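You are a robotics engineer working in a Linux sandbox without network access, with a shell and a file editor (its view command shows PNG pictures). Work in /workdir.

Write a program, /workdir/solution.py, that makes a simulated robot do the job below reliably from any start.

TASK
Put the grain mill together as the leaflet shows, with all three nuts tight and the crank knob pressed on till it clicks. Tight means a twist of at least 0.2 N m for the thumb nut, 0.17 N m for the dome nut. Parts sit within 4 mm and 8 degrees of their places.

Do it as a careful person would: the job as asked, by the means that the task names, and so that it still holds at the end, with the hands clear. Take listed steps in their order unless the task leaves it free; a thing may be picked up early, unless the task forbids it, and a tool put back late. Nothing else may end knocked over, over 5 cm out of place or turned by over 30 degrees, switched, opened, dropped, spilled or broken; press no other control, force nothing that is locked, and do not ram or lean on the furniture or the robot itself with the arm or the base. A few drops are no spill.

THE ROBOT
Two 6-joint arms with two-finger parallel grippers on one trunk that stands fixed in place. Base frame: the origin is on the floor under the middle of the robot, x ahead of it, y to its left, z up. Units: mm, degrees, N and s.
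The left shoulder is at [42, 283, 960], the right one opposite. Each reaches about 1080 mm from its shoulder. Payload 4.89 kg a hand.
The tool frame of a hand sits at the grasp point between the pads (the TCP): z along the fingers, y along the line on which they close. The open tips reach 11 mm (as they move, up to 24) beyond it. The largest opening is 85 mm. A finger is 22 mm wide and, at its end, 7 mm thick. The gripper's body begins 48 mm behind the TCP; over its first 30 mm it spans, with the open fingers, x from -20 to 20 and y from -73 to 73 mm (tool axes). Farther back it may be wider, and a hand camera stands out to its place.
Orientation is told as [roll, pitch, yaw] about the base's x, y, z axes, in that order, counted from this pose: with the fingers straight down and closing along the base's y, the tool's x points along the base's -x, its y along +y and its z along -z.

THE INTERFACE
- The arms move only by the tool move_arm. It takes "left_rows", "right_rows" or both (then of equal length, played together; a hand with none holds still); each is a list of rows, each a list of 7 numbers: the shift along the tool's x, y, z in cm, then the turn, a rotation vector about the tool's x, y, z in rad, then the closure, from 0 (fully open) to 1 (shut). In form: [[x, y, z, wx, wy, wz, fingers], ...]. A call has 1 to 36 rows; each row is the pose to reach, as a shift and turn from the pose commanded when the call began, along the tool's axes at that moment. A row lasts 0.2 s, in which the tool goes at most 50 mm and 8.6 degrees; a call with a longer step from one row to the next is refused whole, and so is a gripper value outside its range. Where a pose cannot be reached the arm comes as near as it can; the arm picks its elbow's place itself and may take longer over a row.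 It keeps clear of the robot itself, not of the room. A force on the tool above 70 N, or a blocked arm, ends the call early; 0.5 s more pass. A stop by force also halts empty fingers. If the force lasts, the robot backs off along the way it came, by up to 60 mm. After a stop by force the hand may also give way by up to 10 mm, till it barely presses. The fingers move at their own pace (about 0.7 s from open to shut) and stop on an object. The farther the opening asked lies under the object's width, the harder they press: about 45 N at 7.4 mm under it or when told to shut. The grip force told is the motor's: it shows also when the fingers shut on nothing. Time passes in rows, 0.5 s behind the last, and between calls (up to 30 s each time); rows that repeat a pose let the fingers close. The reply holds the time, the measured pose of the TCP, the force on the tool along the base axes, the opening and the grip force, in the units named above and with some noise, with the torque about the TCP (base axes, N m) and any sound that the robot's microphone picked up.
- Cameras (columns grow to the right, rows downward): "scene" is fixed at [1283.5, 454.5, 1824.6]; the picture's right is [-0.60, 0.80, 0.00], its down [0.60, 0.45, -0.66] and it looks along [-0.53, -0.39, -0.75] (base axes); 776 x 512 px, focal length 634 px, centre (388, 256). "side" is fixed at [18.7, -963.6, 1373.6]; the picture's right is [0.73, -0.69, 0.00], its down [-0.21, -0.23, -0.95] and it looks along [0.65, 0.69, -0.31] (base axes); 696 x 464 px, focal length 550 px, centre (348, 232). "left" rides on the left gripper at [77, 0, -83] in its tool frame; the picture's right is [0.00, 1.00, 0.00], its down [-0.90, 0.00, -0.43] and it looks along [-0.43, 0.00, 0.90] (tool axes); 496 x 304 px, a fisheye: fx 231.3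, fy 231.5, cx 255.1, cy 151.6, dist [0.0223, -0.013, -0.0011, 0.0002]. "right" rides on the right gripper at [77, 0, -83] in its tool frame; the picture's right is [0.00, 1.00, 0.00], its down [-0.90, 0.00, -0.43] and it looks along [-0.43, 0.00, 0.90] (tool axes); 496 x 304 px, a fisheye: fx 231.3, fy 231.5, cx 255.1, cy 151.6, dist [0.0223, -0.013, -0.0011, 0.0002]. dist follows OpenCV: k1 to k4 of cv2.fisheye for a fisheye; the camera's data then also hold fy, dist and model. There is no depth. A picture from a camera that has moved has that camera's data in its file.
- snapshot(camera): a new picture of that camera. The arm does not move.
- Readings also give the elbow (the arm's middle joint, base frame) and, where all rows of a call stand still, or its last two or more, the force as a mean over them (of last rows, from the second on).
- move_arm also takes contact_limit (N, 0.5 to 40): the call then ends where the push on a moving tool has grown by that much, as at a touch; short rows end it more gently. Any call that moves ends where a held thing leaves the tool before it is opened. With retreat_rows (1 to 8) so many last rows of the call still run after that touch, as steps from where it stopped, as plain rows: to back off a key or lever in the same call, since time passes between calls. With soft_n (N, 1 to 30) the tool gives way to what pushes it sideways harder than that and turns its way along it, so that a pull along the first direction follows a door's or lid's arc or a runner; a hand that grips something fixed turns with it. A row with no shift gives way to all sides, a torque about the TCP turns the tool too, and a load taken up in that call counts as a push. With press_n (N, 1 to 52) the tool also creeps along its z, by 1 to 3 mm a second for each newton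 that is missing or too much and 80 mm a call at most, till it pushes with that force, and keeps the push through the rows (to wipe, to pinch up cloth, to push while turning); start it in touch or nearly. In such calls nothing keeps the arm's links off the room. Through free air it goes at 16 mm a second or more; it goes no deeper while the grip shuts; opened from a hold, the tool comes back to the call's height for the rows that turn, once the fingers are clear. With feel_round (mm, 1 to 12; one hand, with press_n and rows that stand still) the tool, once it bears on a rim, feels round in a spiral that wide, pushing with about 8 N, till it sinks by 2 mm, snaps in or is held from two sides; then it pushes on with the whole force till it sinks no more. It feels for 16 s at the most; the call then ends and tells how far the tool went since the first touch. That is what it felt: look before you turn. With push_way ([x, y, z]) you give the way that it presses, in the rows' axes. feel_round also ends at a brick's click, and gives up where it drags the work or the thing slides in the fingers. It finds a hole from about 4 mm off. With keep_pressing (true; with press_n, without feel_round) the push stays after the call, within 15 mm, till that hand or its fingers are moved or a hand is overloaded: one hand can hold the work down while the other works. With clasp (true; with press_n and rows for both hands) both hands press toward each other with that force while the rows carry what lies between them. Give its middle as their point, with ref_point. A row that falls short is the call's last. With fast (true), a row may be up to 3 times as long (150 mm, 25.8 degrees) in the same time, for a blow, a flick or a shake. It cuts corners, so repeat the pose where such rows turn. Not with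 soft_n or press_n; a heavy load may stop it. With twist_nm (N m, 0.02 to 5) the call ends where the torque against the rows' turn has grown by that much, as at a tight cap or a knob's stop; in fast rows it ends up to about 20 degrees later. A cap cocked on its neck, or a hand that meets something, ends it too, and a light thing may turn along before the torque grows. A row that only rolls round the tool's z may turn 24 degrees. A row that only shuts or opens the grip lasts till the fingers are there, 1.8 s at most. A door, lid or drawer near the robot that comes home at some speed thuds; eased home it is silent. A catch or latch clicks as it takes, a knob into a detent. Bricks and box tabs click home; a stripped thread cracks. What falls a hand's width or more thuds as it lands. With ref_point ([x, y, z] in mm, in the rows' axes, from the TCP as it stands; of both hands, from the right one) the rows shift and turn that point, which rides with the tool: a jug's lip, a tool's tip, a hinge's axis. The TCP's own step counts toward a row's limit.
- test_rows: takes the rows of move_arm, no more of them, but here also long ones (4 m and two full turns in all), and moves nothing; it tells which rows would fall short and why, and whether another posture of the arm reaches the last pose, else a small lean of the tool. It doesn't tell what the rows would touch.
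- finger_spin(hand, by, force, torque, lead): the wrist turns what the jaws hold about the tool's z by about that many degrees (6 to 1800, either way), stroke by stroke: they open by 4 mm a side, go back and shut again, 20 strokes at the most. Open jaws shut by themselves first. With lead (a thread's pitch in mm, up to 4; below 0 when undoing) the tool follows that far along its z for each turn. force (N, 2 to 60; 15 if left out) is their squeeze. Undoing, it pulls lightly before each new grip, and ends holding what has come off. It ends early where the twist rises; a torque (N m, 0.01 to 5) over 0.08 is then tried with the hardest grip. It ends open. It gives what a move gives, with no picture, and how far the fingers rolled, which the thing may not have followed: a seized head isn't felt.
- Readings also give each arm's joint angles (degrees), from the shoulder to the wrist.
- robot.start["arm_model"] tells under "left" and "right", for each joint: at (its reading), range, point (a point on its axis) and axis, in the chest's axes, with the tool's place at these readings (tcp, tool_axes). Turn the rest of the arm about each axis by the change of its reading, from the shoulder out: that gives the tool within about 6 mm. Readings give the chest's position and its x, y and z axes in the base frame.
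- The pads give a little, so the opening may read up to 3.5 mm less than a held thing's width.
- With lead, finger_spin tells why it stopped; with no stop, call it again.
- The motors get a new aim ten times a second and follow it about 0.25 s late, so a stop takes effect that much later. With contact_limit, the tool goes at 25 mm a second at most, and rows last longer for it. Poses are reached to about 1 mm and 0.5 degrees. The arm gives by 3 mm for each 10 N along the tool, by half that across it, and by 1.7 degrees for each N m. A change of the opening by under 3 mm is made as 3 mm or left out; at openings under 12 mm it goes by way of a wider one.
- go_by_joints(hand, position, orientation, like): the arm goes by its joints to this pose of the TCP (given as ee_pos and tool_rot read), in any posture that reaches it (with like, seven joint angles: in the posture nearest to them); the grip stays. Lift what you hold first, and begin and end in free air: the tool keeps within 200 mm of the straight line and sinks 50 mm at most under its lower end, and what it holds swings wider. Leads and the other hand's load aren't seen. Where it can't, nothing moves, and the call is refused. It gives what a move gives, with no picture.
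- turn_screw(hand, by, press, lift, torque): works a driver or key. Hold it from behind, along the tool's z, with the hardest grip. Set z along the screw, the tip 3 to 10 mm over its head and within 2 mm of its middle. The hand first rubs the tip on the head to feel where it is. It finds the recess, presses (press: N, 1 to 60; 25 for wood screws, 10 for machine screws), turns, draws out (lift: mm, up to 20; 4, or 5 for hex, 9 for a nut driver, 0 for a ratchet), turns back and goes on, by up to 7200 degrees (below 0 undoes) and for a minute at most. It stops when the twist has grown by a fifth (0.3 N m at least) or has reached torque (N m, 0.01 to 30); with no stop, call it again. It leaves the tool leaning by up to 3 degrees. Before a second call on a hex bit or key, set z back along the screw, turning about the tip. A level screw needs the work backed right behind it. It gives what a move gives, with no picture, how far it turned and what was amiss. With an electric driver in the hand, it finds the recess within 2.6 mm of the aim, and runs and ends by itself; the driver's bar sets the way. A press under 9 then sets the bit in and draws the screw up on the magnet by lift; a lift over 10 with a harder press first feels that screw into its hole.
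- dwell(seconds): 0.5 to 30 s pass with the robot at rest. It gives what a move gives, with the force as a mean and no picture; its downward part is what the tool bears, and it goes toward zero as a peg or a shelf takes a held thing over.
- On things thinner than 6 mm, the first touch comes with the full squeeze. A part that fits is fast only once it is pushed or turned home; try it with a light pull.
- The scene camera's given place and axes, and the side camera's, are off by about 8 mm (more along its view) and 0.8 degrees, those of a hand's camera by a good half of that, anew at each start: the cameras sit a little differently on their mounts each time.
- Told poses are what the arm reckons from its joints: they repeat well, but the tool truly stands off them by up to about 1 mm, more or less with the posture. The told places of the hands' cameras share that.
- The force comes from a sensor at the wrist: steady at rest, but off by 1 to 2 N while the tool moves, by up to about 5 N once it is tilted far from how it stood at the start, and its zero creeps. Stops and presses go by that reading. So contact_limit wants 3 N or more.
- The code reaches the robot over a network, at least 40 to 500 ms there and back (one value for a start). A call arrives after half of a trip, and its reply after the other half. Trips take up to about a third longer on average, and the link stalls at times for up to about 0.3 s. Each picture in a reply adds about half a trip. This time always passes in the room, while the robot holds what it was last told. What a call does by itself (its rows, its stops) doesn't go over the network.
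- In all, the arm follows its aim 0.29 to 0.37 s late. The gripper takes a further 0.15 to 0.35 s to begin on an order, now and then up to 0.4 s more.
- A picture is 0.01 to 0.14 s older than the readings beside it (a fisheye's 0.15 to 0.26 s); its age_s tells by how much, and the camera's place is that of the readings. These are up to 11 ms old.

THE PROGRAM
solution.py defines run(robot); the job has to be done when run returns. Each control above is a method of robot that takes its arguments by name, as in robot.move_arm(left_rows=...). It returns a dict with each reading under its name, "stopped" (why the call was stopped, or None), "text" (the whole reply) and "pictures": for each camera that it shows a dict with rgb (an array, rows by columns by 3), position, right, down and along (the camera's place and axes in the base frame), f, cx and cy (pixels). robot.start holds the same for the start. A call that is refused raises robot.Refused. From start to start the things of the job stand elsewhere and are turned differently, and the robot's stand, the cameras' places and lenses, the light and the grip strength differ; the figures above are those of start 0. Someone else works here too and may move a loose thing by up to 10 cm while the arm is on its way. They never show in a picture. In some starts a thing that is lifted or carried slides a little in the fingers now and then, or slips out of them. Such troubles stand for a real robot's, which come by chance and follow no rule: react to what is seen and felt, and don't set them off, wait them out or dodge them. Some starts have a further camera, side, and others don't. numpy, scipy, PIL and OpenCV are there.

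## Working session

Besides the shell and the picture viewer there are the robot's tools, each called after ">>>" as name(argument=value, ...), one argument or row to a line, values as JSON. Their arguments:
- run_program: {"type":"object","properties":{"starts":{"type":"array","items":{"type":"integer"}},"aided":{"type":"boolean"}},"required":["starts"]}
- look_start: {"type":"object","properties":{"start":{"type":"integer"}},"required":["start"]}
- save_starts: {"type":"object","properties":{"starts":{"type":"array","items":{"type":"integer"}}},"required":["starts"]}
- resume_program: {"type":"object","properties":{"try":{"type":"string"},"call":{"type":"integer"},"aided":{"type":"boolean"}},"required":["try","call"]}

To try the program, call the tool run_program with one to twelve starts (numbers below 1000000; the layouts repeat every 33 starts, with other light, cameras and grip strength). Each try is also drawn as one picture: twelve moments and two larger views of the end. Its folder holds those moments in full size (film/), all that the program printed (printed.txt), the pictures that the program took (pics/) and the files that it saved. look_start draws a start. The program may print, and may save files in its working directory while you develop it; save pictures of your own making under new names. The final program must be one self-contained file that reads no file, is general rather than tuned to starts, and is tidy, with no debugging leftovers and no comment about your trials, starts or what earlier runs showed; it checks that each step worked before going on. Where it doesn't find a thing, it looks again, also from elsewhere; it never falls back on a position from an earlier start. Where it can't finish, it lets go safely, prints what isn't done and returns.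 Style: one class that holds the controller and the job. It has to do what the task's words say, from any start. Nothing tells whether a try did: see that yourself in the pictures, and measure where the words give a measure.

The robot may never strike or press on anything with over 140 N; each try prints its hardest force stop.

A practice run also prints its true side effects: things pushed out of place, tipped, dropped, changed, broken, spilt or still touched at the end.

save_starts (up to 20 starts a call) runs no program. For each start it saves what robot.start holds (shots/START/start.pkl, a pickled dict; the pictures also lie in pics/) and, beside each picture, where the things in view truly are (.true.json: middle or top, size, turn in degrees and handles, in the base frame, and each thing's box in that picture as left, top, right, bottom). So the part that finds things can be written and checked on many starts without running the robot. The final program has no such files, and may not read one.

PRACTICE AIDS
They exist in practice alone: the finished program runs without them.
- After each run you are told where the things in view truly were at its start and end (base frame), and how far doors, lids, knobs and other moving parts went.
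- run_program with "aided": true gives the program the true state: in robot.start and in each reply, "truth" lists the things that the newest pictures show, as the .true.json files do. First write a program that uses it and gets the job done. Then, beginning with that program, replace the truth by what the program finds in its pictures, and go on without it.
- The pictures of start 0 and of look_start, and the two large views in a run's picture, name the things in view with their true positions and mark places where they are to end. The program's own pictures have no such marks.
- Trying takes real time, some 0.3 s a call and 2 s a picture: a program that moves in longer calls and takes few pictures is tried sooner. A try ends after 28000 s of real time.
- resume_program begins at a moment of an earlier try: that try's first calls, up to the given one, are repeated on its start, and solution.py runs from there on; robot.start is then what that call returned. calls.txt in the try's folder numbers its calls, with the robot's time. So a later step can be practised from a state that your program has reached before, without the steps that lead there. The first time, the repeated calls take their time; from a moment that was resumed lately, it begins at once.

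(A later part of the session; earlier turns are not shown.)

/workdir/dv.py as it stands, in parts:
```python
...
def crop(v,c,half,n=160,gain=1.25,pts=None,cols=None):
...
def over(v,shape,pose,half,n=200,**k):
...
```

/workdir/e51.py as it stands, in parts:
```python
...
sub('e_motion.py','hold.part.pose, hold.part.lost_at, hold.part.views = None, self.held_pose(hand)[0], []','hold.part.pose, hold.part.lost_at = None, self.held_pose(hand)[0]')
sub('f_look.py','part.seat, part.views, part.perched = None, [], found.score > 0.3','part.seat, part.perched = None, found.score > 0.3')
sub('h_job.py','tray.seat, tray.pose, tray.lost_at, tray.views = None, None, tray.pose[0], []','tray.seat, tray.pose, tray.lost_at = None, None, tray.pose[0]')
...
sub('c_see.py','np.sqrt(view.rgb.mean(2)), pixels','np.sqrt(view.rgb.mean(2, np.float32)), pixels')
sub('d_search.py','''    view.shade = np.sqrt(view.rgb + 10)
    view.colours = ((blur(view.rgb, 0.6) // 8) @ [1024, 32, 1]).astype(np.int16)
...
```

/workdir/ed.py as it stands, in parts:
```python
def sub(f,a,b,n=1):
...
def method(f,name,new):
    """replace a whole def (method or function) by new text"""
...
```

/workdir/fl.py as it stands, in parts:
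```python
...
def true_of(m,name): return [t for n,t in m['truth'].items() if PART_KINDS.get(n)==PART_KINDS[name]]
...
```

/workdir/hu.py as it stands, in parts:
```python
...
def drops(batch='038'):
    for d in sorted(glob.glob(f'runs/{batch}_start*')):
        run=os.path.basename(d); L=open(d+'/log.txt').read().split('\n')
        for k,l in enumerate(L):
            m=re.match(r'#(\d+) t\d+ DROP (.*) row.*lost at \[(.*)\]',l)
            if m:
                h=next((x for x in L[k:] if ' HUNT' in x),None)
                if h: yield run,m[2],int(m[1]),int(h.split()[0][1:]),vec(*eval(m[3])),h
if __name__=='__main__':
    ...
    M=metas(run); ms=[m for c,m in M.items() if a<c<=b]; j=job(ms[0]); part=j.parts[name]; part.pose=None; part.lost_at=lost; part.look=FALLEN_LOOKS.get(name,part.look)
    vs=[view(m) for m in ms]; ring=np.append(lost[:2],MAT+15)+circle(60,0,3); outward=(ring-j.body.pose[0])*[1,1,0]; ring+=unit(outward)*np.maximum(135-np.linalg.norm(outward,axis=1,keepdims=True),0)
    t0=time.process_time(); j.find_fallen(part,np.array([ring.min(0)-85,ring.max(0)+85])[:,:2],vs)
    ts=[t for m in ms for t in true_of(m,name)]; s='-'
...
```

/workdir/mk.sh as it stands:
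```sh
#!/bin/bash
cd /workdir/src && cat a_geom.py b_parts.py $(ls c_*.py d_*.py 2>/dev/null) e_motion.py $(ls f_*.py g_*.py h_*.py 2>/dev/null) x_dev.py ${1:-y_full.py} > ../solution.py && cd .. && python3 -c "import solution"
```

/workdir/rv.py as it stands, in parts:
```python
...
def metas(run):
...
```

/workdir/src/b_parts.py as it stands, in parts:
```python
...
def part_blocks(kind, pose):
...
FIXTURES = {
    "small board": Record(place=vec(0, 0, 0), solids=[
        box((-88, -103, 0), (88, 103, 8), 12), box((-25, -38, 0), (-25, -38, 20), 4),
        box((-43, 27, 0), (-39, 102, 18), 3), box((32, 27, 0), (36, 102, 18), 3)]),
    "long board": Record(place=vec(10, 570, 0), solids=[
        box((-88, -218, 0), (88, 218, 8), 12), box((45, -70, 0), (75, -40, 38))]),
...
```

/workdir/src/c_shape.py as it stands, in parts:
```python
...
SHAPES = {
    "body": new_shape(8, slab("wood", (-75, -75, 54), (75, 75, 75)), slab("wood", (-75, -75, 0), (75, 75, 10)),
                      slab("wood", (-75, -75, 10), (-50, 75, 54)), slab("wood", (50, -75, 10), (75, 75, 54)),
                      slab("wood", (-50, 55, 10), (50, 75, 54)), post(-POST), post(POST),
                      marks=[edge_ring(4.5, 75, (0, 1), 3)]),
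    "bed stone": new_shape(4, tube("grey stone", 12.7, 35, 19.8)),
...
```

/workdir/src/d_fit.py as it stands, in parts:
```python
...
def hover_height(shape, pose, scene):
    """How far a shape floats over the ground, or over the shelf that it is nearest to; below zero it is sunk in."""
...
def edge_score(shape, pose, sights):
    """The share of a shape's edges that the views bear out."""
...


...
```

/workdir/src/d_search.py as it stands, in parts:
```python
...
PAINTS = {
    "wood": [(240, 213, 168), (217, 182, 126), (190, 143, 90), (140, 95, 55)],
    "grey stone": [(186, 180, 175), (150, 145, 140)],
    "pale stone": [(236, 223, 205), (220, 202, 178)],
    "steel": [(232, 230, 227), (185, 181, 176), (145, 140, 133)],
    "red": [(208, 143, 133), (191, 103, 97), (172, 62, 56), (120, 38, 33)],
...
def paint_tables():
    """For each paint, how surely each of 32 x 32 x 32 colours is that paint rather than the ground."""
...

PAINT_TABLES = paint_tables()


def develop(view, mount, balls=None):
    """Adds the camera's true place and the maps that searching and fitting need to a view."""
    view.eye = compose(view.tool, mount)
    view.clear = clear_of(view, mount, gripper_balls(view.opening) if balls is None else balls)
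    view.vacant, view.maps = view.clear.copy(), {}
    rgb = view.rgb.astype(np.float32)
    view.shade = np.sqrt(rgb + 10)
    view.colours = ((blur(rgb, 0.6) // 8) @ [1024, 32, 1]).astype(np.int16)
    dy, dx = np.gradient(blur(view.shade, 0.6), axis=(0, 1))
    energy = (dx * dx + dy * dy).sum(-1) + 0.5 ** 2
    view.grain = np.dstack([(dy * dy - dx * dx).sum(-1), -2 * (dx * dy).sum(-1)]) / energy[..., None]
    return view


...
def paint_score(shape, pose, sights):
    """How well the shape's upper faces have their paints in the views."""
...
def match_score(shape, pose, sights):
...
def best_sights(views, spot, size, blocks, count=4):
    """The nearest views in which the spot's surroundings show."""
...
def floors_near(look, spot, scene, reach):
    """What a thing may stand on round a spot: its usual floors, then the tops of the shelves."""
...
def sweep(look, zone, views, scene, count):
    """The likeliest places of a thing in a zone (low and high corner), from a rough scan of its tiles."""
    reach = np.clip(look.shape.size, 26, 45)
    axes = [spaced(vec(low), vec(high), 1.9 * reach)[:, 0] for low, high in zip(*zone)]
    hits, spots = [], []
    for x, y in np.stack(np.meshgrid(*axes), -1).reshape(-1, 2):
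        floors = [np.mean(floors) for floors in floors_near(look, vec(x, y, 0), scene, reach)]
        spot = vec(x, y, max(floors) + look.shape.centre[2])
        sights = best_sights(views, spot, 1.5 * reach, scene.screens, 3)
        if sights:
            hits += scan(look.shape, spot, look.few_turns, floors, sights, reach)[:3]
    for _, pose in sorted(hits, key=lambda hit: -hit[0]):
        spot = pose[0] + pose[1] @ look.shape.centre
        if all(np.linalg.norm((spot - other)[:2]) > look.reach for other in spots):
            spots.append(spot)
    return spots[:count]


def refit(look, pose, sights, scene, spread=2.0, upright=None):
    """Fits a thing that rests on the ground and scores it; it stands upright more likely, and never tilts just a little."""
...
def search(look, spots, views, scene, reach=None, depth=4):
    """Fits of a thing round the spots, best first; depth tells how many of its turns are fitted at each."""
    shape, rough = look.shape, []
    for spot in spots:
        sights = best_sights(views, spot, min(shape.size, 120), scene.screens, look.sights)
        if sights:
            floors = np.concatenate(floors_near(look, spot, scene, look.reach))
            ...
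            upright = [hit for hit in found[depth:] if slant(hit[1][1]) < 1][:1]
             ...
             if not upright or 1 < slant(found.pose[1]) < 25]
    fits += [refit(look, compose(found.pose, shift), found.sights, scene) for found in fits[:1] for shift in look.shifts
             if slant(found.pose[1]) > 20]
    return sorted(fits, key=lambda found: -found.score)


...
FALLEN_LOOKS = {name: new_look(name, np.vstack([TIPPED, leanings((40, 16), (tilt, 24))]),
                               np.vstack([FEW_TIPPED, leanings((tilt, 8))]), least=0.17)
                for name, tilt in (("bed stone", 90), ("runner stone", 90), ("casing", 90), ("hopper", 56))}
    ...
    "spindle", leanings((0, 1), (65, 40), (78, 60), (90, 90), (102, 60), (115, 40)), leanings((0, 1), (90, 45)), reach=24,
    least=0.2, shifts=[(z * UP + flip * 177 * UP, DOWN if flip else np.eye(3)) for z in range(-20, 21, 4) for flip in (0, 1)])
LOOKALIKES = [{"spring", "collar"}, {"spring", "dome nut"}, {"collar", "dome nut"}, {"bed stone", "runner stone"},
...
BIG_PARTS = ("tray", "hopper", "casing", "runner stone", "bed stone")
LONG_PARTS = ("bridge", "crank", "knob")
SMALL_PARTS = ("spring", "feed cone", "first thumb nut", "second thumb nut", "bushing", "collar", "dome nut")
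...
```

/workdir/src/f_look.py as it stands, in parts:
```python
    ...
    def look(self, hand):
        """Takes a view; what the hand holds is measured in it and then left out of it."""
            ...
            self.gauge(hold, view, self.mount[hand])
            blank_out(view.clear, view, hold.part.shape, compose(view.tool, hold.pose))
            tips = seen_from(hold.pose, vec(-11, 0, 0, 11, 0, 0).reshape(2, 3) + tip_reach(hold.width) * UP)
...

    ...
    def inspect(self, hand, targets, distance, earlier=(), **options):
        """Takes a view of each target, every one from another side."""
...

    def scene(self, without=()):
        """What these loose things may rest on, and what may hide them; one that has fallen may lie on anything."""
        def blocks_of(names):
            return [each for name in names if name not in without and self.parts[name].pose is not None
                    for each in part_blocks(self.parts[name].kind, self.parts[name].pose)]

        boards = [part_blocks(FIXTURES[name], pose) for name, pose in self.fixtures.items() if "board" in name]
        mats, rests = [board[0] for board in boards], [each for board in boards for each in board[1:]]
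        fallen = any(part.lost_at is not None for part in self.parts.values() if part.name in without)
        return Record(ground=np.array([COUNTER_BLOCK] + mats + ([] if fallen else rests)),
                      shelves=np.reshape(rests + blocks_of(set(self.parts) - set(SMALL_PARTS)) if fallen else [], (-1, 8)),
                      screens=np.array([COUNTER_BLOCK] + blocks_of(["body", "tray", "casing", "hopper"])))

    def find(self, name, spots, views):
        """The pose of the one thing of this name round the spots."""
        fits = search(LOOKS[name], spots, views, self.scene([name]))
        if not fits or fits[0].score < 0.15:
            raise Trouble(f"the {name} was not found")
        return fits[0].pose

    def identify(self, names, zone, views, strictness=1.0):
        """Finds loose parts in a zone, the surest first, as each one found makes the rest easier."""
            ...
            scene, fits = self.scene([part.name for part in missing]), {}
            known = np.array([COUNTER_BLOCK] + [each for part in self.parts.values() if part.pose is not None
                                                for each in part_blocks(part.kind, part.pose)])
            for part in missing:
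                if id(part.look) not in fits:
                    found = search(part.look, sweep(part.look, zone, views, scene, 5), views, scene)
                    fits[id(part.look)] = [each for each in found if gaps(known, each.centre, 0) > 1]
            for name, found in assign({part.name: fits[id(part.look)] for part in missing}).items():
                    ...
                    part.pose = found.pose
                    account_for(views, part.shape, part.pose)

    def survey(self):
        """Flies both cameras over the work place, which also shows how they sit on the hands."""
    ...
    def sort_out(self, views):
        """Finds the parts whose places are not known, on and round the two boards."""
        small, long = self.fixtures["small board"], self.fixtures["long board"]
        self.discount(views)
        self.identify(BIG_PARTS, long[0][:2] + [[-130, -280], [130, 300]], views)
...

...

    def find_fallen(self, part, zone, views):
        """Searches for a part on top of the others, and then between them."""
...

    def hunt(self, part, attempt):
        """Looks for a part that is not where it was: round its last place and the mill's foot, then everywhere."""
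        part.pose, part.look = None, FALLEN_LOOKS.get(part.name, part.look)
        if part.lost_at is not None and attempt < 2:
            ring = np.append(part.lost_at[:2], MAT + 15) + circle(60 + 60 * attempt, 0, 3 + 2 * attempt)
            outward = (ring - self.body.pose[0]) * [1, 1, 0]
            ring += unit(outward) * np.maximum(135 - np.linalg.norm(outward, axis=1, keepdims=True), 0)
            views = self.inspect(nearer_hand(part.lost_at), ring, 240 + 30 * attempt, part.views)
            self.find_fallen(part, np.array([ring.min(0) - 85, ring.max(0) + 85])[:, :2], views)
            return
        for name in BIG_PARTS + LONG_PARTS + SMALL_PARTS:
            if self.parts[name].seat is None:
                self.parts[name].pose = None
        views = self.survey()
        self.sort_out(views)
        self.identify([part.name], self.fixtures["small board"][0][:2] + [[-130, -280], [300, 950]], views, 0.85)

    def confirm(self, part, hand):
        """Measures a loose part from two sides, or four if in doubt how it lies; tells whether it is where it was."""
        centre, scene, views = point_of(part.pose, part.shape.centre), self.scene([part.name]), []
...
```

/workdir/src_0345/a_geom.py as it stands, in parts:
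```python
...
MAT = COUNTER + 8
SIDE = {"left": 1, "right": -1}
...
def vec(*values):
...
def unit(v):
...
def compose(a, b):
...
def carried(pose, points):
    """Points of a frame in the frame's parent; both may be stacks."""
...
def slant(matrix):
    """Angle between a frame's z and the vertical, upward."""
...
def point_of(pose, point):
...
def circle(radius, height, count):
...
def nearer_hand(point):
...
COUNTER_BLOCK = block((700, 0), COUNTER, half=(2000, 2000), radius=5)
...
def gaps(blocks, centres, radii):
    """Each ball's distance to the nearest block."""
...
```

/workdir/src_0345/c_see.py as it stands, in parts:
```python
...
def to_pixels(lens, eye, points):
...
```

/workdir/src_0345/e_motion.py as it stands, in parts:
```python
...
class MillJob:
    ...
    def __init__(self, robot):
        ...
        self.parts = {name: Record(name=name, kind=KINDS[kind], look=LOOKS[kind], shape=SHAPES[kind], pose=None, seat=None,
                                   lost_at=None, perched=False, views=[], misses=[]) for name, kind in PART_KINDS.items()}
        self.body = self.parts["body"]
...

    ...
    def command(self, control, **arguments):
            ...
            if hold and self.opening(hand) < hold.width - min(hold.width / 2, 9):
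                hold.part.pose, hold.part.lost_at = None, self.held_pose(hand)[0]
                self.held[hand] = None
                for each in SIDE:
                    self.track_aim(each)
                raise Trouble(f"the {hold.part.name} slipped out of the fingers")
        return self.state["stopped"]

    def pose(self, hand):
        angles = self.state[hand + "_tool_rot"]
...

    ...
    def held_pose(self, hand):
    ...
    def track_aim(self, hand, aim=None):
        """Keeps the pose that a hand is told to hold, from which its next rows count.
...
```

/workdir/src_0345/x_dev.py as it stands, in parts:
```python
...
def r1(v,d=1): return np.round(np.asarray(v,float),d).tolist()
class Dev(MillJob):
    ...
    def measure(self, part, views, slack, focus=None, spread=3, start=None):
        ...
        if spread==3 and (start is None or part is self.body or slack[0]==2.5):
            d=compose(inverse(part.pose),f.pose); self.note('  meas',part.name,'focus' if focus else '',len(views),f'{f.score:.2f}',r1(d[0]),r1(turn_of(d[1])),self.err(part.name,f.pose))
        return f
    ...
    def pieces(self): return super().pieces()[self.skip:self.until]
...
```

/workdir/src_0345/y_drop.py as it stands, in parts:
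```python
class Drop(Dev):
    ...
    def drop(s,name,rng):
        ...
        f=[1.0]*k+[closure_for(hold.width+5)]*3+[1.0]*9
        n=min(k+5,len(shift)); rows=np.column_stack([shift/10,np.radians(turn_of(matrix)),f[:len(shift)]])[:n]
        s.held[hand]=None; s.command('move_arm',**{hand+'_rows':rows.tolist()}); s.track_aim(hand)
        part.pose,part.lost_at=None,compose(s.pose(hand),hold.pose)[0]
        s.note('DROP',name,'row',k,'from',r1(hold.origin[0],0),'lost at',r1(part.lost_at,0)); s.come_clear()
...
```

```bash
cd /workdir; export OMP_NUM_THREADS=1; grep -n "blank_out" src/*.py *.py | grep -v "^solution" | cut -c1-140 | head -12; cat > e1.py <<'E'
from ed import *
method('d_search.py','blank_out','''
def blank_out(mask, view, shape, pose, paints=PAINTS):
    """Clears what a thing's pieces with these paints cover from a mask of the view."""
    for piece in (piece for piece in shape.pieces if piece.paint in paints):
        pixels = to_pixels(view.lens, view.eye, carried(pose, piece.rim))
        pixels = pixels[np.linalg.norm(pixels - view.lens.centre, axis=1) < 400].astype(np.int32)
        if len(pixels) > 2:
            hull = cv2.convexHull(pixels)
            cv2.fillConvexPoly(mask, hull, 0)
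            cv2.polylines(mask, [hull], True, 0, 4)
''')
method('d_search.py','account_for','''
def account_for(views, shape, pose, paints=PAINTS):
    """Takes a thing that has been found out of what is left to search in the views."""
    for view in views:
        view.maps = {}
        blank_out(view.vacant, view, shape, pose, paints)


def paints_like(shape):
    """The paints that may be taken for a shape's own."""
    table = PAINT_TABLES[shape.pieces[0].paint]
    return [paint for paint, colours in PAINTS.items() if table[np.array(colours) // 8 @ COLOUR_INDEX].mean() > 0.3]
''')
sub('d_search.py','// 8) @ [1024, 32, 1])','// 8) @ COLOUR_INDEX)')
sub('d_search.py','PAINT_TABLES = paint_tables()','PAINT_TABLES = paint_tables()\nCOLOUR_INDEX = [1024, 32, 1]')
method('f_look.py','discount','''
    def discount(self, views, paints=PAINTS):
        """Leaves what is known out of the search in these views; of the larger parts, only what has these paints."""
        for view in views:
            view.vacant = view.clear.copy()
        for name in ("sponge", "leaflet"):
            account_for(views, SHAPES[name], self.fixtures[name])
        for part in self.parts.values():
            if part.pose is not None:
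                account_for(views, part.shape, part.pose, PAINTS if part.name in SMALL_PARTS else paints)
''')
method('f_look.py','find_fallen','')
method('f_look.py','hunt','''
    def hunt(self, part, attempt):
        """Looks for a part that is not where it was: round its last place and the mill's foot, then everywhere."""
        part.pose, part.look = None, FALLEN_LOOKS.get(part.name, part.look)
        if part.lost_at is not None and attempt < 2:
            ring = np.append(part.lost_at[:2], MAT + 15) + circle(60 + 60 * attempt, 0, 3 + 2 * attempt)
            outward = (ring - self.body.pose[0]) * [1, 1, 0]
            ring += unit(outward) * np.maximum(135 - np.linalg.norm(outward, axis=1, keepdims=True), 0)
            views = self.inspect(nearer_hand(part.lost_at), ring, 240 + 30 * attempt, part.views)
            zone = np.array([ring.min(0) - 85, ring.max(0) + 85])[:, :2]
        else:
            for name in BIG_PARTS + LONG_PARTS + SMALL_PARTS:
                if self.parts[name].seat is None:
                    self.parts[name].pose = None
            views, zone = self.survey(), self.fixtures["small board"][0][:2] + [[-130, -280], [300, 950]]
            self.sort_out(views)
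        self.discount(views, paints_like(part.shape))
        self.identify([part.name], zone, views, 0.8)
''')
sub('e_motion.py','''                hold.part.pose, hold.part.lost_at = None, self.held_pose(hand)[0]
                self.held[hand] = None
                for each in SIDE:
                    self.track_aim(each)
                raise''','''                self.lose(hand)
                raise''')
sub('e_motion.py','''    def pose(self, hand):''','''    def lose(self, hand):
        """Counts the held part as fallen, a little way back from where the hand has come to a stop."""
        hold, place = self.held[hand], self.held_pose(hand)[0]
        back = (hold.origin[0] - place) * [1, 1, 0]
        hold.part.pose, hold.part.lost_at = None, place + unit(back) * min(np.linalg.norm(back), 70)
        self.held[hand] = None
        for each in SIDE:
            self.track_aim(each)

    def pose(self, hand):''')
sub('y_drop.py',"""; s.track_aim(hand)
        part.pose,part.lost_at=None,compose(s.pose(hand),hold.pose)[0]""","; s.held[hand]=hold; s.lose(hand)")
sub('y_drop.py',"n=min(k+5,len(shift))","n=min(k+4,len(shift))")
E
python e1.py && ./mk.sh && python - <<'E'
s=open('hu.py').read()
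s=s.replace("m=re.match(r'#(\\d+) t\\d+ DROP (.*) row.*lost at \\[(.*)\\]',l)","m=re.match(r'#(\\d+) t\\d+ DROP (.*) row.*lost at \\[(.*)\\]',l); o=m and vec(*eval(re.search(r'from (\\[.*?\\])',l)[1]))")
s=s.replace("vec(*eval(m[3])),h","(lambda p:p+unit((o-p)*[1,1,0])*min(np.linalg.norm((o-p)[:2]),70))(vec(*eval(m[3]))),h")
s=s.replace("j.find_fallen(part,np.array([ring.min(0)-85,ring.max(0)+85])[:,:2],vs)","j.discount(vs,paints_like(part.shape)); j.identify([name],np.array([ring.min(0)-85,ring.max(0)+85])[:,:2],vs,.8)")
open('hu.py','w').write(s)
E
(python hu.py 0 2 > h0.txt & python hu.py 1 2 > h1.txt; wait); cat h0.txt h1.txt | sort -k2,2 > h.txt; grep -c "old good" h.txt; grep -c "new good" h.txt; wc -l h.txt; grep -v "old good | new good" h.txt
```

```text
src/d_search.py:99:def blank_out(mask, view, shape, pose):
src/d_search.py:114:        blank_out(view.vacant, view, shape, pose)
src/f_look.py:14:            blank_out(view.clear, view, hold.part.shape, compose(view.tool, hold.pose))
e3.py:9:            blank_out(view.clear, view, hold.part.shape, compose(view.tool, hold.pose))
rv.py:15:    if blank and m['held']: blank_out(v.clear,v,shp(m['held'][0]),compose(v.tool,m['held'][1]))
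76
90
114 h.txt
start201 bed stone 45 | old WRONG | new good [-1.0, -0.3, 0.4] tilt 0/0 0.58 ax [0.0, -0.0, 1.0] | [([574.0, 640.0, 933.0], 0)] 1s
start213 bed stone 481 | old WRONG | new good [-0.0, 0.2, -0.2] tilt 0/0 0.64 ax [-0.0, -0.0, 1.0] | [([585.0, 315.0, 933.0], 0)] 1s
start229 bed stone 80 | old WRONG | new good [-0.6, -0.5, 0.7] tilt 0/0 0.58 ax [0.0, -0.0, 1.0] | [([580.0, 422.0, 933.0], 0)] 1s
start201 bushing 553 | old WRONG | new good [-0.7, -0.3, 0.5] tilt 0/0 0.63 ax [-0.0, -0.0, 1.0] | [([609.0, 487.0, 932.0], 0)] 2s
start204 bushing 222 | old - | new good [-0.0, 0.4, 0.6] tilt 0/0 0.66 ax [-0.0, -0.0, 1.0] | [([682.0, -260.0, 952.0], 0)] 2s
start210 bushing 179 | old WRONG | new good [0.7, -1.2, -1.3] tilt 0/0 0.66 ax [-0.0, 0.0, 1.0] | [([628.0, -216.0, 952.0], 0)] 2s
start213 bushing 341 | old - | new good [1.1, 1.0, 1.2] tilt 176/180 0.36 ax [0.1, -0.0, -1.0] | [([663.0, -370.0, 932.0], 180)] 2s
start218 bushing 412 | old WRONG | new good [-0.5, 0.2, -0.3] tilt 0/0 0.47 ax [-0.0, 0.0, 1.0] | [([719.0, -106.0, 952.0], 0)] 2s
start210 collar 137 | old - | new good [0.3, -1.1, -1.4] tilt 87/90 0.56 ax [0.3, -1.0, 0.1] | [([568.0, -393.0, 933.0], 90)] 2s
start213 crank 232 | old WRONG | new good [-0.9, 0.4, -7.7] tilt 5/0 0.43 ax [0.1, -0.1, 1.0] | [([590.0, -268.0, 958.0], 0)] 1s
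start198 dome nut 437 | old WRONG | new good [-0.2, -1.4, 0.5] tilt 0/0 0.45 ax [-0.0, 0.0, 1.0] | [([769.0, -319.0, 933.0], 0)] 2s
start213 dome nut 561 | old WRONG | new good [-1.6, 2.2, 2.6] tilt 16/90 0.26 ax [-0.1, 0.2, 1.0] | [([646.0, -285.0, 935.0], 90)] 2s
start229 dome nut 197 | old WRONG | new WRONG [41.7, 78.5, 926.1] tilt 100/0 0.26 ax [0.0, -1.0, -0.2] | [([659.0, -214.0, 10.0], 0)] 2s
start229 feed cone 414 | old - | new good [-1.2, 0.2, 0.2] tilt 0/0 0.26 ax [-0.0, -0.0, 1.0] | [([609.0, -149.0, 952.0], 0)] 2s
start201 first thumb nut 77 | old WRONG | new good [-0.7, 1.3, -1.7] tilt 0/180 0.50 ax [-0.0, 0.0, 1.0] | [([565.0, -234.0, 930.0], 0)] 2s
start207 first thumb nut 120 | old good | new WRONG [39.4, -58.6, 8.6] tilt 49/90 0.22 ax [0.8, -0.0, 0.7] | [([625.0, -392.0, 930.0], 0)] 2s
start223 first thumb nut 521 | old WRONG | new WRONG [106.4, 97.4, 5.1] tilt 68/0 0.27 ax [0.9, -0.0, 0.4] | [([630.0, -311.0, 930.0], 0)] 2s
start204 hopper 116 | old WRONG | new WRONG [148.4, -109.3, -6.2] tilt 57/83 0.18 ax [0.8, 0.0, 0.5] | [([762.0, 362.0, 975.0], 83)] 2s
start223 hopper 314 | old WRONG | new WRONG [180.7, -13.3, -6.7] tilt 57/83 0.23 ax [0.8, 0.0, 0.5] | [([677.0, 378.0, 975.0], 83)] 2s
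start198 knob 333 | old - | new - | [] 2s
start201 knob 494 | old - | new - | [] 2s
start204 knob 571 | old - | new - | [] 2s
start207 knob 289 | old - | new - | [] 2s
start210 knob 554 | old - | new - | [] 2s
start213 knob 310 | old - | new - | [] 2s
start218 knob 41 | old - | new - | [] 2s
start223 knob 211 | old - | new - | [] 2s
start227 knob 183 | old - | new - | [] 2s
start210 runner stone 92 | old WRONG | new good [0.9, -1.1, 0.3] tilt 0/180 0.60 ax [-0.0, -0.0, 1.0] | [([617.0, 260.0, 934.0], 180)] 1s
start218 runner stone 182 | old - | new - | [([500.0, 279.0, 11.0], 0)] 1s
start204 second thumb nut 286 | old WRONG | new WRONG [22.7, -37.3, 4.4] tilt 102/43 0.27 ax [-0.1, 1.0, -0.2] | [([740.0, -389.0, 934.0], 43)] 2s
start198 spindle 286 | old good | new WRONG [92.5, 142.3, -73.0] tilt 77/0 0.24 ax [-0.3, -0.9, 0.2] | [([810.0, 255.0, 1011.0], 0)] 4s
start201 spindle 398 | old good | new - | [([709.0, 377.0, 1011.0], 0)] 4s
start204 spindle 44 | old WRONG | new WRONG [5.4, 12.4, -1.0] tilt 89/91 0.27 ax [-0.5, -0.9, 0.0] | [([782.0, 61.0, 969.0], 91)] 4s
start210 spindle 316 | old - | new WRONG [24.7, 72.4, 2.9] tilt 89/90 0.22 ax [0.3, 1.0, 0.0] | [([655.0, 95.0, 928.0], 90)] 4s
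start213 spindle 57 | old WRONG | new WRONG [98.2, 15.4, -25.4] tilt 67/90 0.19 ax [-0.3, -0.9, 0.4] | [([692.0, 239.0, 978.0], 90)] 4s
start218 spindle 514 | old WRONG | new good [-0.5, -0.2, -0.7] tilt 91/90 0.36 ax [-0.4, -0.9, -0.0] | [([674.0, 236.0, 969.0], 90)] 4s
start223 spindle 102 | old WRONG | new good [-0.4, -0.1, 0.1] tilt 91/90 0.41 ax [-0.7, 0.7, -0.0] | [([683.0, 286.0, 928.0], 90)] 5s
start227 spindle 245 | old WRONG | new good [0.8, -0.5, -0.4] tilt 91/90 0.35 ax [-0.0, -1.0, -0.0] | [([703.0, 116.0, 969.0], 90)] 4s
start229 spindle 351 | old good | new WRONG [94.5, 104.8, -75.8] tilt 100/0 0.26 ax [0.2, 1.0, -0.2] | [([710.0, 305.0, 1011.0], 0)] 4s
start210 spring 473 | old WRONG | new WRONG [109.5, 70.9, -5.4] tilt 146/90 0.29 ax [0.6, 0.1, -0.8] | [([705.0, -353.0, 935.0], 90)] 3s
start227 spring 467 | old WRONG | new WRONG [34.7, 197.5, -6.4] tilt 21/90 0.36 ax [-0.2, -0.3, 0.9] | [([728.0, -319.0, 935.0], 90)] 2s
```

```bash
cd /workdir; export OMP_NUM_THREADS=1; cat > e1.py <<'E'
from ed import *
sub('d_search.py','max(floors) + look.shape.centre[2])','max(floors) + min(look.shape.centre[2], 40))')
sub('d_search.py','''        if all(np.linalg.norm((spot - other)[:2]) > look.reach for other in spots):''',
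'''        if gaps(scene.taken, spot, 0) > -3 and all(np.linalg.norm((spot - other)[:2]) > look.reach for other in spots):''')
sub('d_search.py','''    fits += [refit(look, compose(found.pose, shift), found.sights, scene) for found in fits[:1] for shift in look.shifts
             if slant(found.pose[1]) > 20]
''','''    for found in [found for found in fits if slant(found.pose[1]) > 20][:2]:
        poses = sorted((compose(found.pose, shift) for shift in look.shifts),
                       key=lambda pose: -match_score(shape, pose, found.sights))
        fits += [refit(look, pose, found.sights, scene) for pose in poses[:6]]
''')
sub('d_search.py','range(-20, 21, 4)','range(-80, 81, 4)')
method('f_look.py','scene','''
    def scene(self, without=()):
        """What these loose things may rest on, what may hide them, and where there is no room for them.

        One that has fallen may lie on anything."""
        def blocks_of(names):
            return [each for name in names if name not in without and self.parts[name].pose is not None
                    for each in part_blocks(self.parts[name].kind, self.parts[name].pose)]

        fixed = {name: part_blocks(FIXTURES[name], pose) for name, pose in self.fixtures.items()}
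        mats, rests, others = [COUNTER_BLOCK], [], []
        for name, blocks in fixed.items():
            mats += blocks[:1] if "board" in name else []
            rests += blocks[1:] if "board" in name else []
            others += [] if "board" in name else blocks
        fallen = any(part.lost_at is not None for part in self.parts.values() if part.name in without)
        shelves = rests + blocks_of(BIG_PARTS + LONG_PARTS + ("body",)) if fallen else []
        return Record(ground=np.array(mats if fallen else mats + rests), shelves=np.reshape(shelves, (-1, 8)),
                      screens=np.array([COUNTER_BLOCK] + blocks_of(["body", "tray", "casing", "hopper"])),
                      taken=np.array([COUNTER_BLOCK] + (others if fallen else []) + blocks_of(self.parts)))
''')
sub('f_look.py','''            known = np.array([COUNTER_BLOCK] + [each for part in self.parts.values() if part.pose is not None
                                                for each in part_blocks(part.kind, part.pose)])
''','')
sub('f_look.py','''search(part.look, sweep(part.look, zone, views, scene, 5), views, scene)
                    fits[id(part.look)] = [each for each in found if gaps(known, each.centre, 0) > 1]''',
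'''search(part.look, part.was_at + sweep(part.look, zone, views, scene, 5), views, scene)
                    fits[id(part.look)] = [each for each in found if gaps(scene.taken, each.centre, 0) > 1]''')
sub('e_motion.py','lost_at=None, perched','lost_at=None, was_at=[], perched')
sub('e_motion.py','''        self.held[hand] = None
        for each in SIDE:''','''        hold.part.was_at, self.held[hand] = [point_of(hold.origin, hold.part.shape.centre)], None
        for each in SIDE:''')
E
python e1.py && ./mk.sh && sed -i 's/lost_at=None, perched/lost_at=None, was_at=[], perched/' rv.py && python - <<'E'
s=open('hu.py').read()
s=s.replace("(vec(*eval(m[3]))),h","(vec(*eval(m[3]))),(h,o)").replace("    vs=[view(m) for m in ms]; ring","    h,o=h; part.was_at=[o+part.shape.centre]\n    vs=[view(m) for m in ms]; ring")
open('hu.py','w').write(s)
E
(python hu.py 0 2 > h0.txt & python hu.py 1 2 > h1.txt; wait); cat h0.txt h1.txt | sort -k2,2 > h.txt; grep -c "new good" h.txt; grep -v "new good" h.txt | grep -v knob; grep spindle h.txt
```

```text
92
start229 dome nut 197 | old WRONG | new WRONG [41.7, 78.5, 926.1] tilt 100/0 0.26 ax [0.0, -1.0, -0.2] | [([659.0, -214.0, 10.0], 0)] 2s
start207 first thumb nut 120 | old good | new WRONG [39.4, -58.6, 8.6] tilt 49/90 0.22 ax [0.8, -0.0, 0.7] | [([625.0, -392.0, 930.0], 0)] 3s
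start223 first thumb nut 521 | old WRONG | new WRONG [106.4, 97.4, 5.1] tilt 68/0 0.27 ax [0.9, -0.0, 0.4] | [([630.0, -311.0, 930.0], 0)] 2s
start204 hopper 116 | old WRONG | new WRONG [148.4, -109.3, -6.2] tilt 57/83 0.18 ax [0.8, 0.0, 0.5] | [([762.0, 362.0, 975.0], 83)] 2s
start207 hopper 416 | old good | new - | [([757.0, 370.0, 972.0], 42)] 2s
start223 hopper 314 | old WRONG | new WRONG [180.7, -13.3, -6.7] tilt 57/83 0.23 ax [0.8, 0.0, 0.5] | [([677.0, 378.0, 975.0], 83)] 2s
start218 runner stone 182 | old - | new - | [([500.0, 279.0, 11.0], 0)] 1s
start204 second thumb nut 286 | old WRONG | new WRONG [22.7, -37.3, 4.4] tilt 102/43 0.27 ax [-0.1, 1.0, -0.2] | [([740.0, -389.0, 934.0], 43)] 2s
start201 spindle 398 | old good | new - | [([709.0, 377.0, 1011.0], 0)] 6s
start204 spindle 44 | old WRONG | new WRONG [40.1, 74.1, -24.8] tilt 75/91 0.23 ax [-0.5, -0.8, 0.3] | [([782.0, 61.0, 969.0], 91)] 5s
start213 spindle 57 | old WRONG | new WRONG [96.2, 8.7, -22.3] tilt 114/90 0.19 ax [0.3, 0.9, -0.4] | [([692.0, 239.0, 978.0], 90)] 6s
start210 spring 473 | old WRONG | new WRONG [-77.4, 136.0, 17.8] tilt 0/90 0.17 ax [-0.0, 0.0, 1.0] | [([705.0, -353.0, 935.0], 90)] 3s
start227 spring 467 | old WRONG | new WRONG [34.7, 197.5, -6.4] tilt 21/90 0.36 ax [-0.2, -0.3, 0.9] | [([728.0, -319.0, 935.0], 90)] 2s
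start198 spindle 286 | old good | new good [0.6, -0.5, 0.6] tilt 0/0 0.31 ax [0.0, 0.0, 1.0] | [([810.0, 255.0, 1011.0], 0)] 6s
start201 spindle 398 | old good | new - | [([709.0, 377.0, 1011.0], 0)] 6s
start204 spindle 44 | old WRONG | new WRONG [40.1, 74.1, -24.8] tilt 75/91 0.23 ax [-0.5, -0.8, 0.3] | [([782.0, 61.0, 969.0], 91)] 5s
start210 spindle 316 | old - | new good [0.8, -0.4, 1.9] tilt 90/90 0.28 ax [-0.3, -0.9, -0.0] | [([655.0, 95.0, 928.0], 90)] 6s
start213 spindle 57 | old WRONG | new WRONG [96.2, 8.7, -22.3] tilt 114/90 0.19 ax [0.3, 0.9, -0.4] | [([692.0, 239.0, 978.0], 90)] 6s
start218 spindle 514 | old WRONG | new good [-0.5, -0.2, -0.7] tilt 91/90 0.36 ax [-0.4, -0.9, -0.0] | [([674.0, 236.0, 969.0], 90)] 5s
start223 spindle 102 | old WRONG | new good [-0.4, -0.1, 0.1] tilt 91/90 0.41 ax [-0.7, 0.7, -0.0] | [([683.0, 286.0, 928.0], 90)] 6s
start227 spindle 245 | old WRONG | new good [0.8, -0.5, -0.4] tilt 91/90 0.35 ax [-0.0, -1.0, -0.0] | [([703.0, 116.0, 969.0], 90)] 5s
start229 spindle 351 | old good | new good [-0.3, -0.4, 1.2] tilt 0/0 0.30 ax [0.0, -0.0, 1.0] | [([710.0, 305.0, 1011.0], 0)] 6s
```

```bash
cd /workdir; export OMP_NUM_THREADS=1; cat > t1.py <<'E'
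from hu import *
rows=[]
for run,name,a,b,lost,(h,o) in drops():
    if (run[-3:],name) in [('207','hopper'),('201','spindle'),('204','spindle'),('213','spindle'),('204','hopper'),('223','hopper')]:
        M=metas(run); ms=[m for c,m in M.items() if a<c<=b]; vs=[view(m) for m in ms]; t=[t for m in ms for t in true_of(m,name)][-1]; c=vec(*t['centre'])
        j=job(ms[0]); part=j.parts[name]; part.pose=None; part.lost_at=lost; look=FALLEN_LOOKS[name]; sc=j.scene([name]); j.discount(vs,paints_like(part.shape))
        print(run,name,lost,t['centre'],t['tilt'],'taken',gaps(sc.taken,c,0),'floors',floors_near(look,c,sc,look.reach),'sights',len(best_sights(vs,c,min(look.shape.size,120),sc.screens)),len(best_sights(vs,c,67,sc.screens)))
        print('  sweep',[r1(s,0) for s in sweep(look,np.array([lost-145,lost+145])[:,:2],vs,sc,5)])
        fs=search(look,[c],vs,sc)
        for f in fs[:3]: print('   ',f'{f.score:.2f}',r1(f.centre-c),round(slant(f.pose[1])),f'edge {edge_score(look.shape,f.pose,f.sights):.2f} paint {paint_score(look.shape,f.pose,f.sights):.2f} hover {hover_height(look.shape,f.pose,sc):.1f}')
        ims=[over(v,look.shape,fs[0].pose,100,300) if fs else crop(v,c,100,300) for v in vs]
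        rows.append(np.hstack((ims+[ims[0]*0]*3)[:3]))
cv2.imwrite('v_f.png',np.vstack([np.hstack(rows[k:k+2]) for k in (0,2,4)]))
E
python t1.py
```

```text
038_start201 spindle [ 700.41053049  331.06373718 1066.        ] [709.0, 377.0, 1011.0] 0 taken 67.73379 floors [(915.0, 923.0), [np.float64(952.6999924584736)]] sights 3 3
  sweep [[809.0, 416.0, 926.0], [574.0, 313.0, 970.0], [634.0, 319.0, 934.0], [670.0, 264.0, 926.0], [562.0, 228.0, 969.0]]
    0.28 [-0.2, 0.2, 0.7] 0 edge 0.44 paint 0.50 hover 0.0
    0.21 [-0.2, 0.2, 0.8] 0 edge 0.44 paint 0.47 hover 0.1
    0.08 [9.6, 13.9, -10.2] 111 edge 0.31 paint 0.22 hover -6.7
038_start204 spindle [ 789.00851064   59.37210402 1122.        ] [782.0, 61.0, 969.0] 91 taken 5.1103516 floors [(915.0, 923.0), [np.float64(928.2419890534784)], [np.float64(963.8896491478434)]] sights 2 2
  sweep [[789.0, 71.0, 935.0], [813.0, 114.0, 926.0], [910.0, 180.0, 926.0], [692.0, 71.0, 926.0], [686.0, 29.0, 926.0]]
    0.27 [7.4, 12.2, -25.0] 79 edge 0.46 paint 0.47 hover 0.3
    0.26 [6.9, 11.5, -24.1] 78 edge 0.45 paint 0.46 hover 0.8
    0.25 [6.9, 11.4, -24.0] 78 edge 0.45 paint 0.46 hover 0.8
038_start204 hopper [ 777.58216556  204.7770695  1060.        ] [762.0, 362.0, 975.0] 83 taken 60.0 floors [(915.0, 923.0)] sights 0 0
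  sweep [[821.0, 269.0, 972.0], [794.0, 237.0, 957.0], [799.0, 280.0, 972.0], [907.0, 258.0, 972.0], [907.0, 188.0, 972.0]]
038_start207 hopper [ 747.82977     311.81422093 1128.        ] [757.0, 370.0, 972.0] 42 taken 40.86077 floors [(915.0, 923.0)] sights 3 3
  sweep [[861.0, 334.0, 972.0], [861.0, 253.0, 972.0], [775.0, 285.0, 948.0], [780.0, 392.0, 972.0], [759.0, 365.0, 972.0]]
    0.36 [0.5, -0.2, -0.1] 42 edge 0.56 paint 0.57 hover -0.4
    0.36 [0.5, -0.2, -0.1] 42 edge 0.56 paint 0.56 hover -0.4
    0.35 [0.5, -0.2, -0.1] 42 edge 0.56 paint 0.56 hover -0.4
038_start213 spindle [ 697.72812946   89.6406473  1095.        ] [692.0, 239.0, 978.0] 90 taken 14.972189 floors [(915.0, 923.0), [np.float64(972.3577181734423)]] sights 2 2
  sweep [[812.0, 216.0, 926.0], [692.0, 198.0, 979.0], [643.0, 78.0, 961.0], [686.0, -31.0, 934.0], [559.0, -49.0, 976.0]]
    0.38 [2.2, 0.3, -1.3] 91 edge 0.54 paint 0.75 hover -1.8
    0.38 [2.2, -0.2, -1.2] 91 edge 0.54 paint 0.75 hover -1.8
    0.38 [2.3, 0.2, -1.3] 91 edge 0.54 paint 0.75 hover -1.8
038_start223 hopper [ 735.38475891  316.7084291  1052.        ] [677.0, 378.0, 975.0] 83 taken 32.409344 floors [(915.0, 923.0)] sights 2 2
  sweep [[827.0, 328.0, 1027.0], [854.0, 392.0, 972.0], [779.0, 349.0, 948.0], [859.0, 360.0, 972.0], [666.0, 355.0, 972.0]]
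    0.13 [12.2, -1.2, 0.5] 64 edge 0.25 paint 0.52 hover -2.4
    0.13 [-22.1, 10.3, -1.5] 39 edge 0.28 paint 0.39 hover 2.0
    0.13 [-22.0, 10.4, -1.6] 39 edge 0.27 paint 0.39 hover 2.0
```

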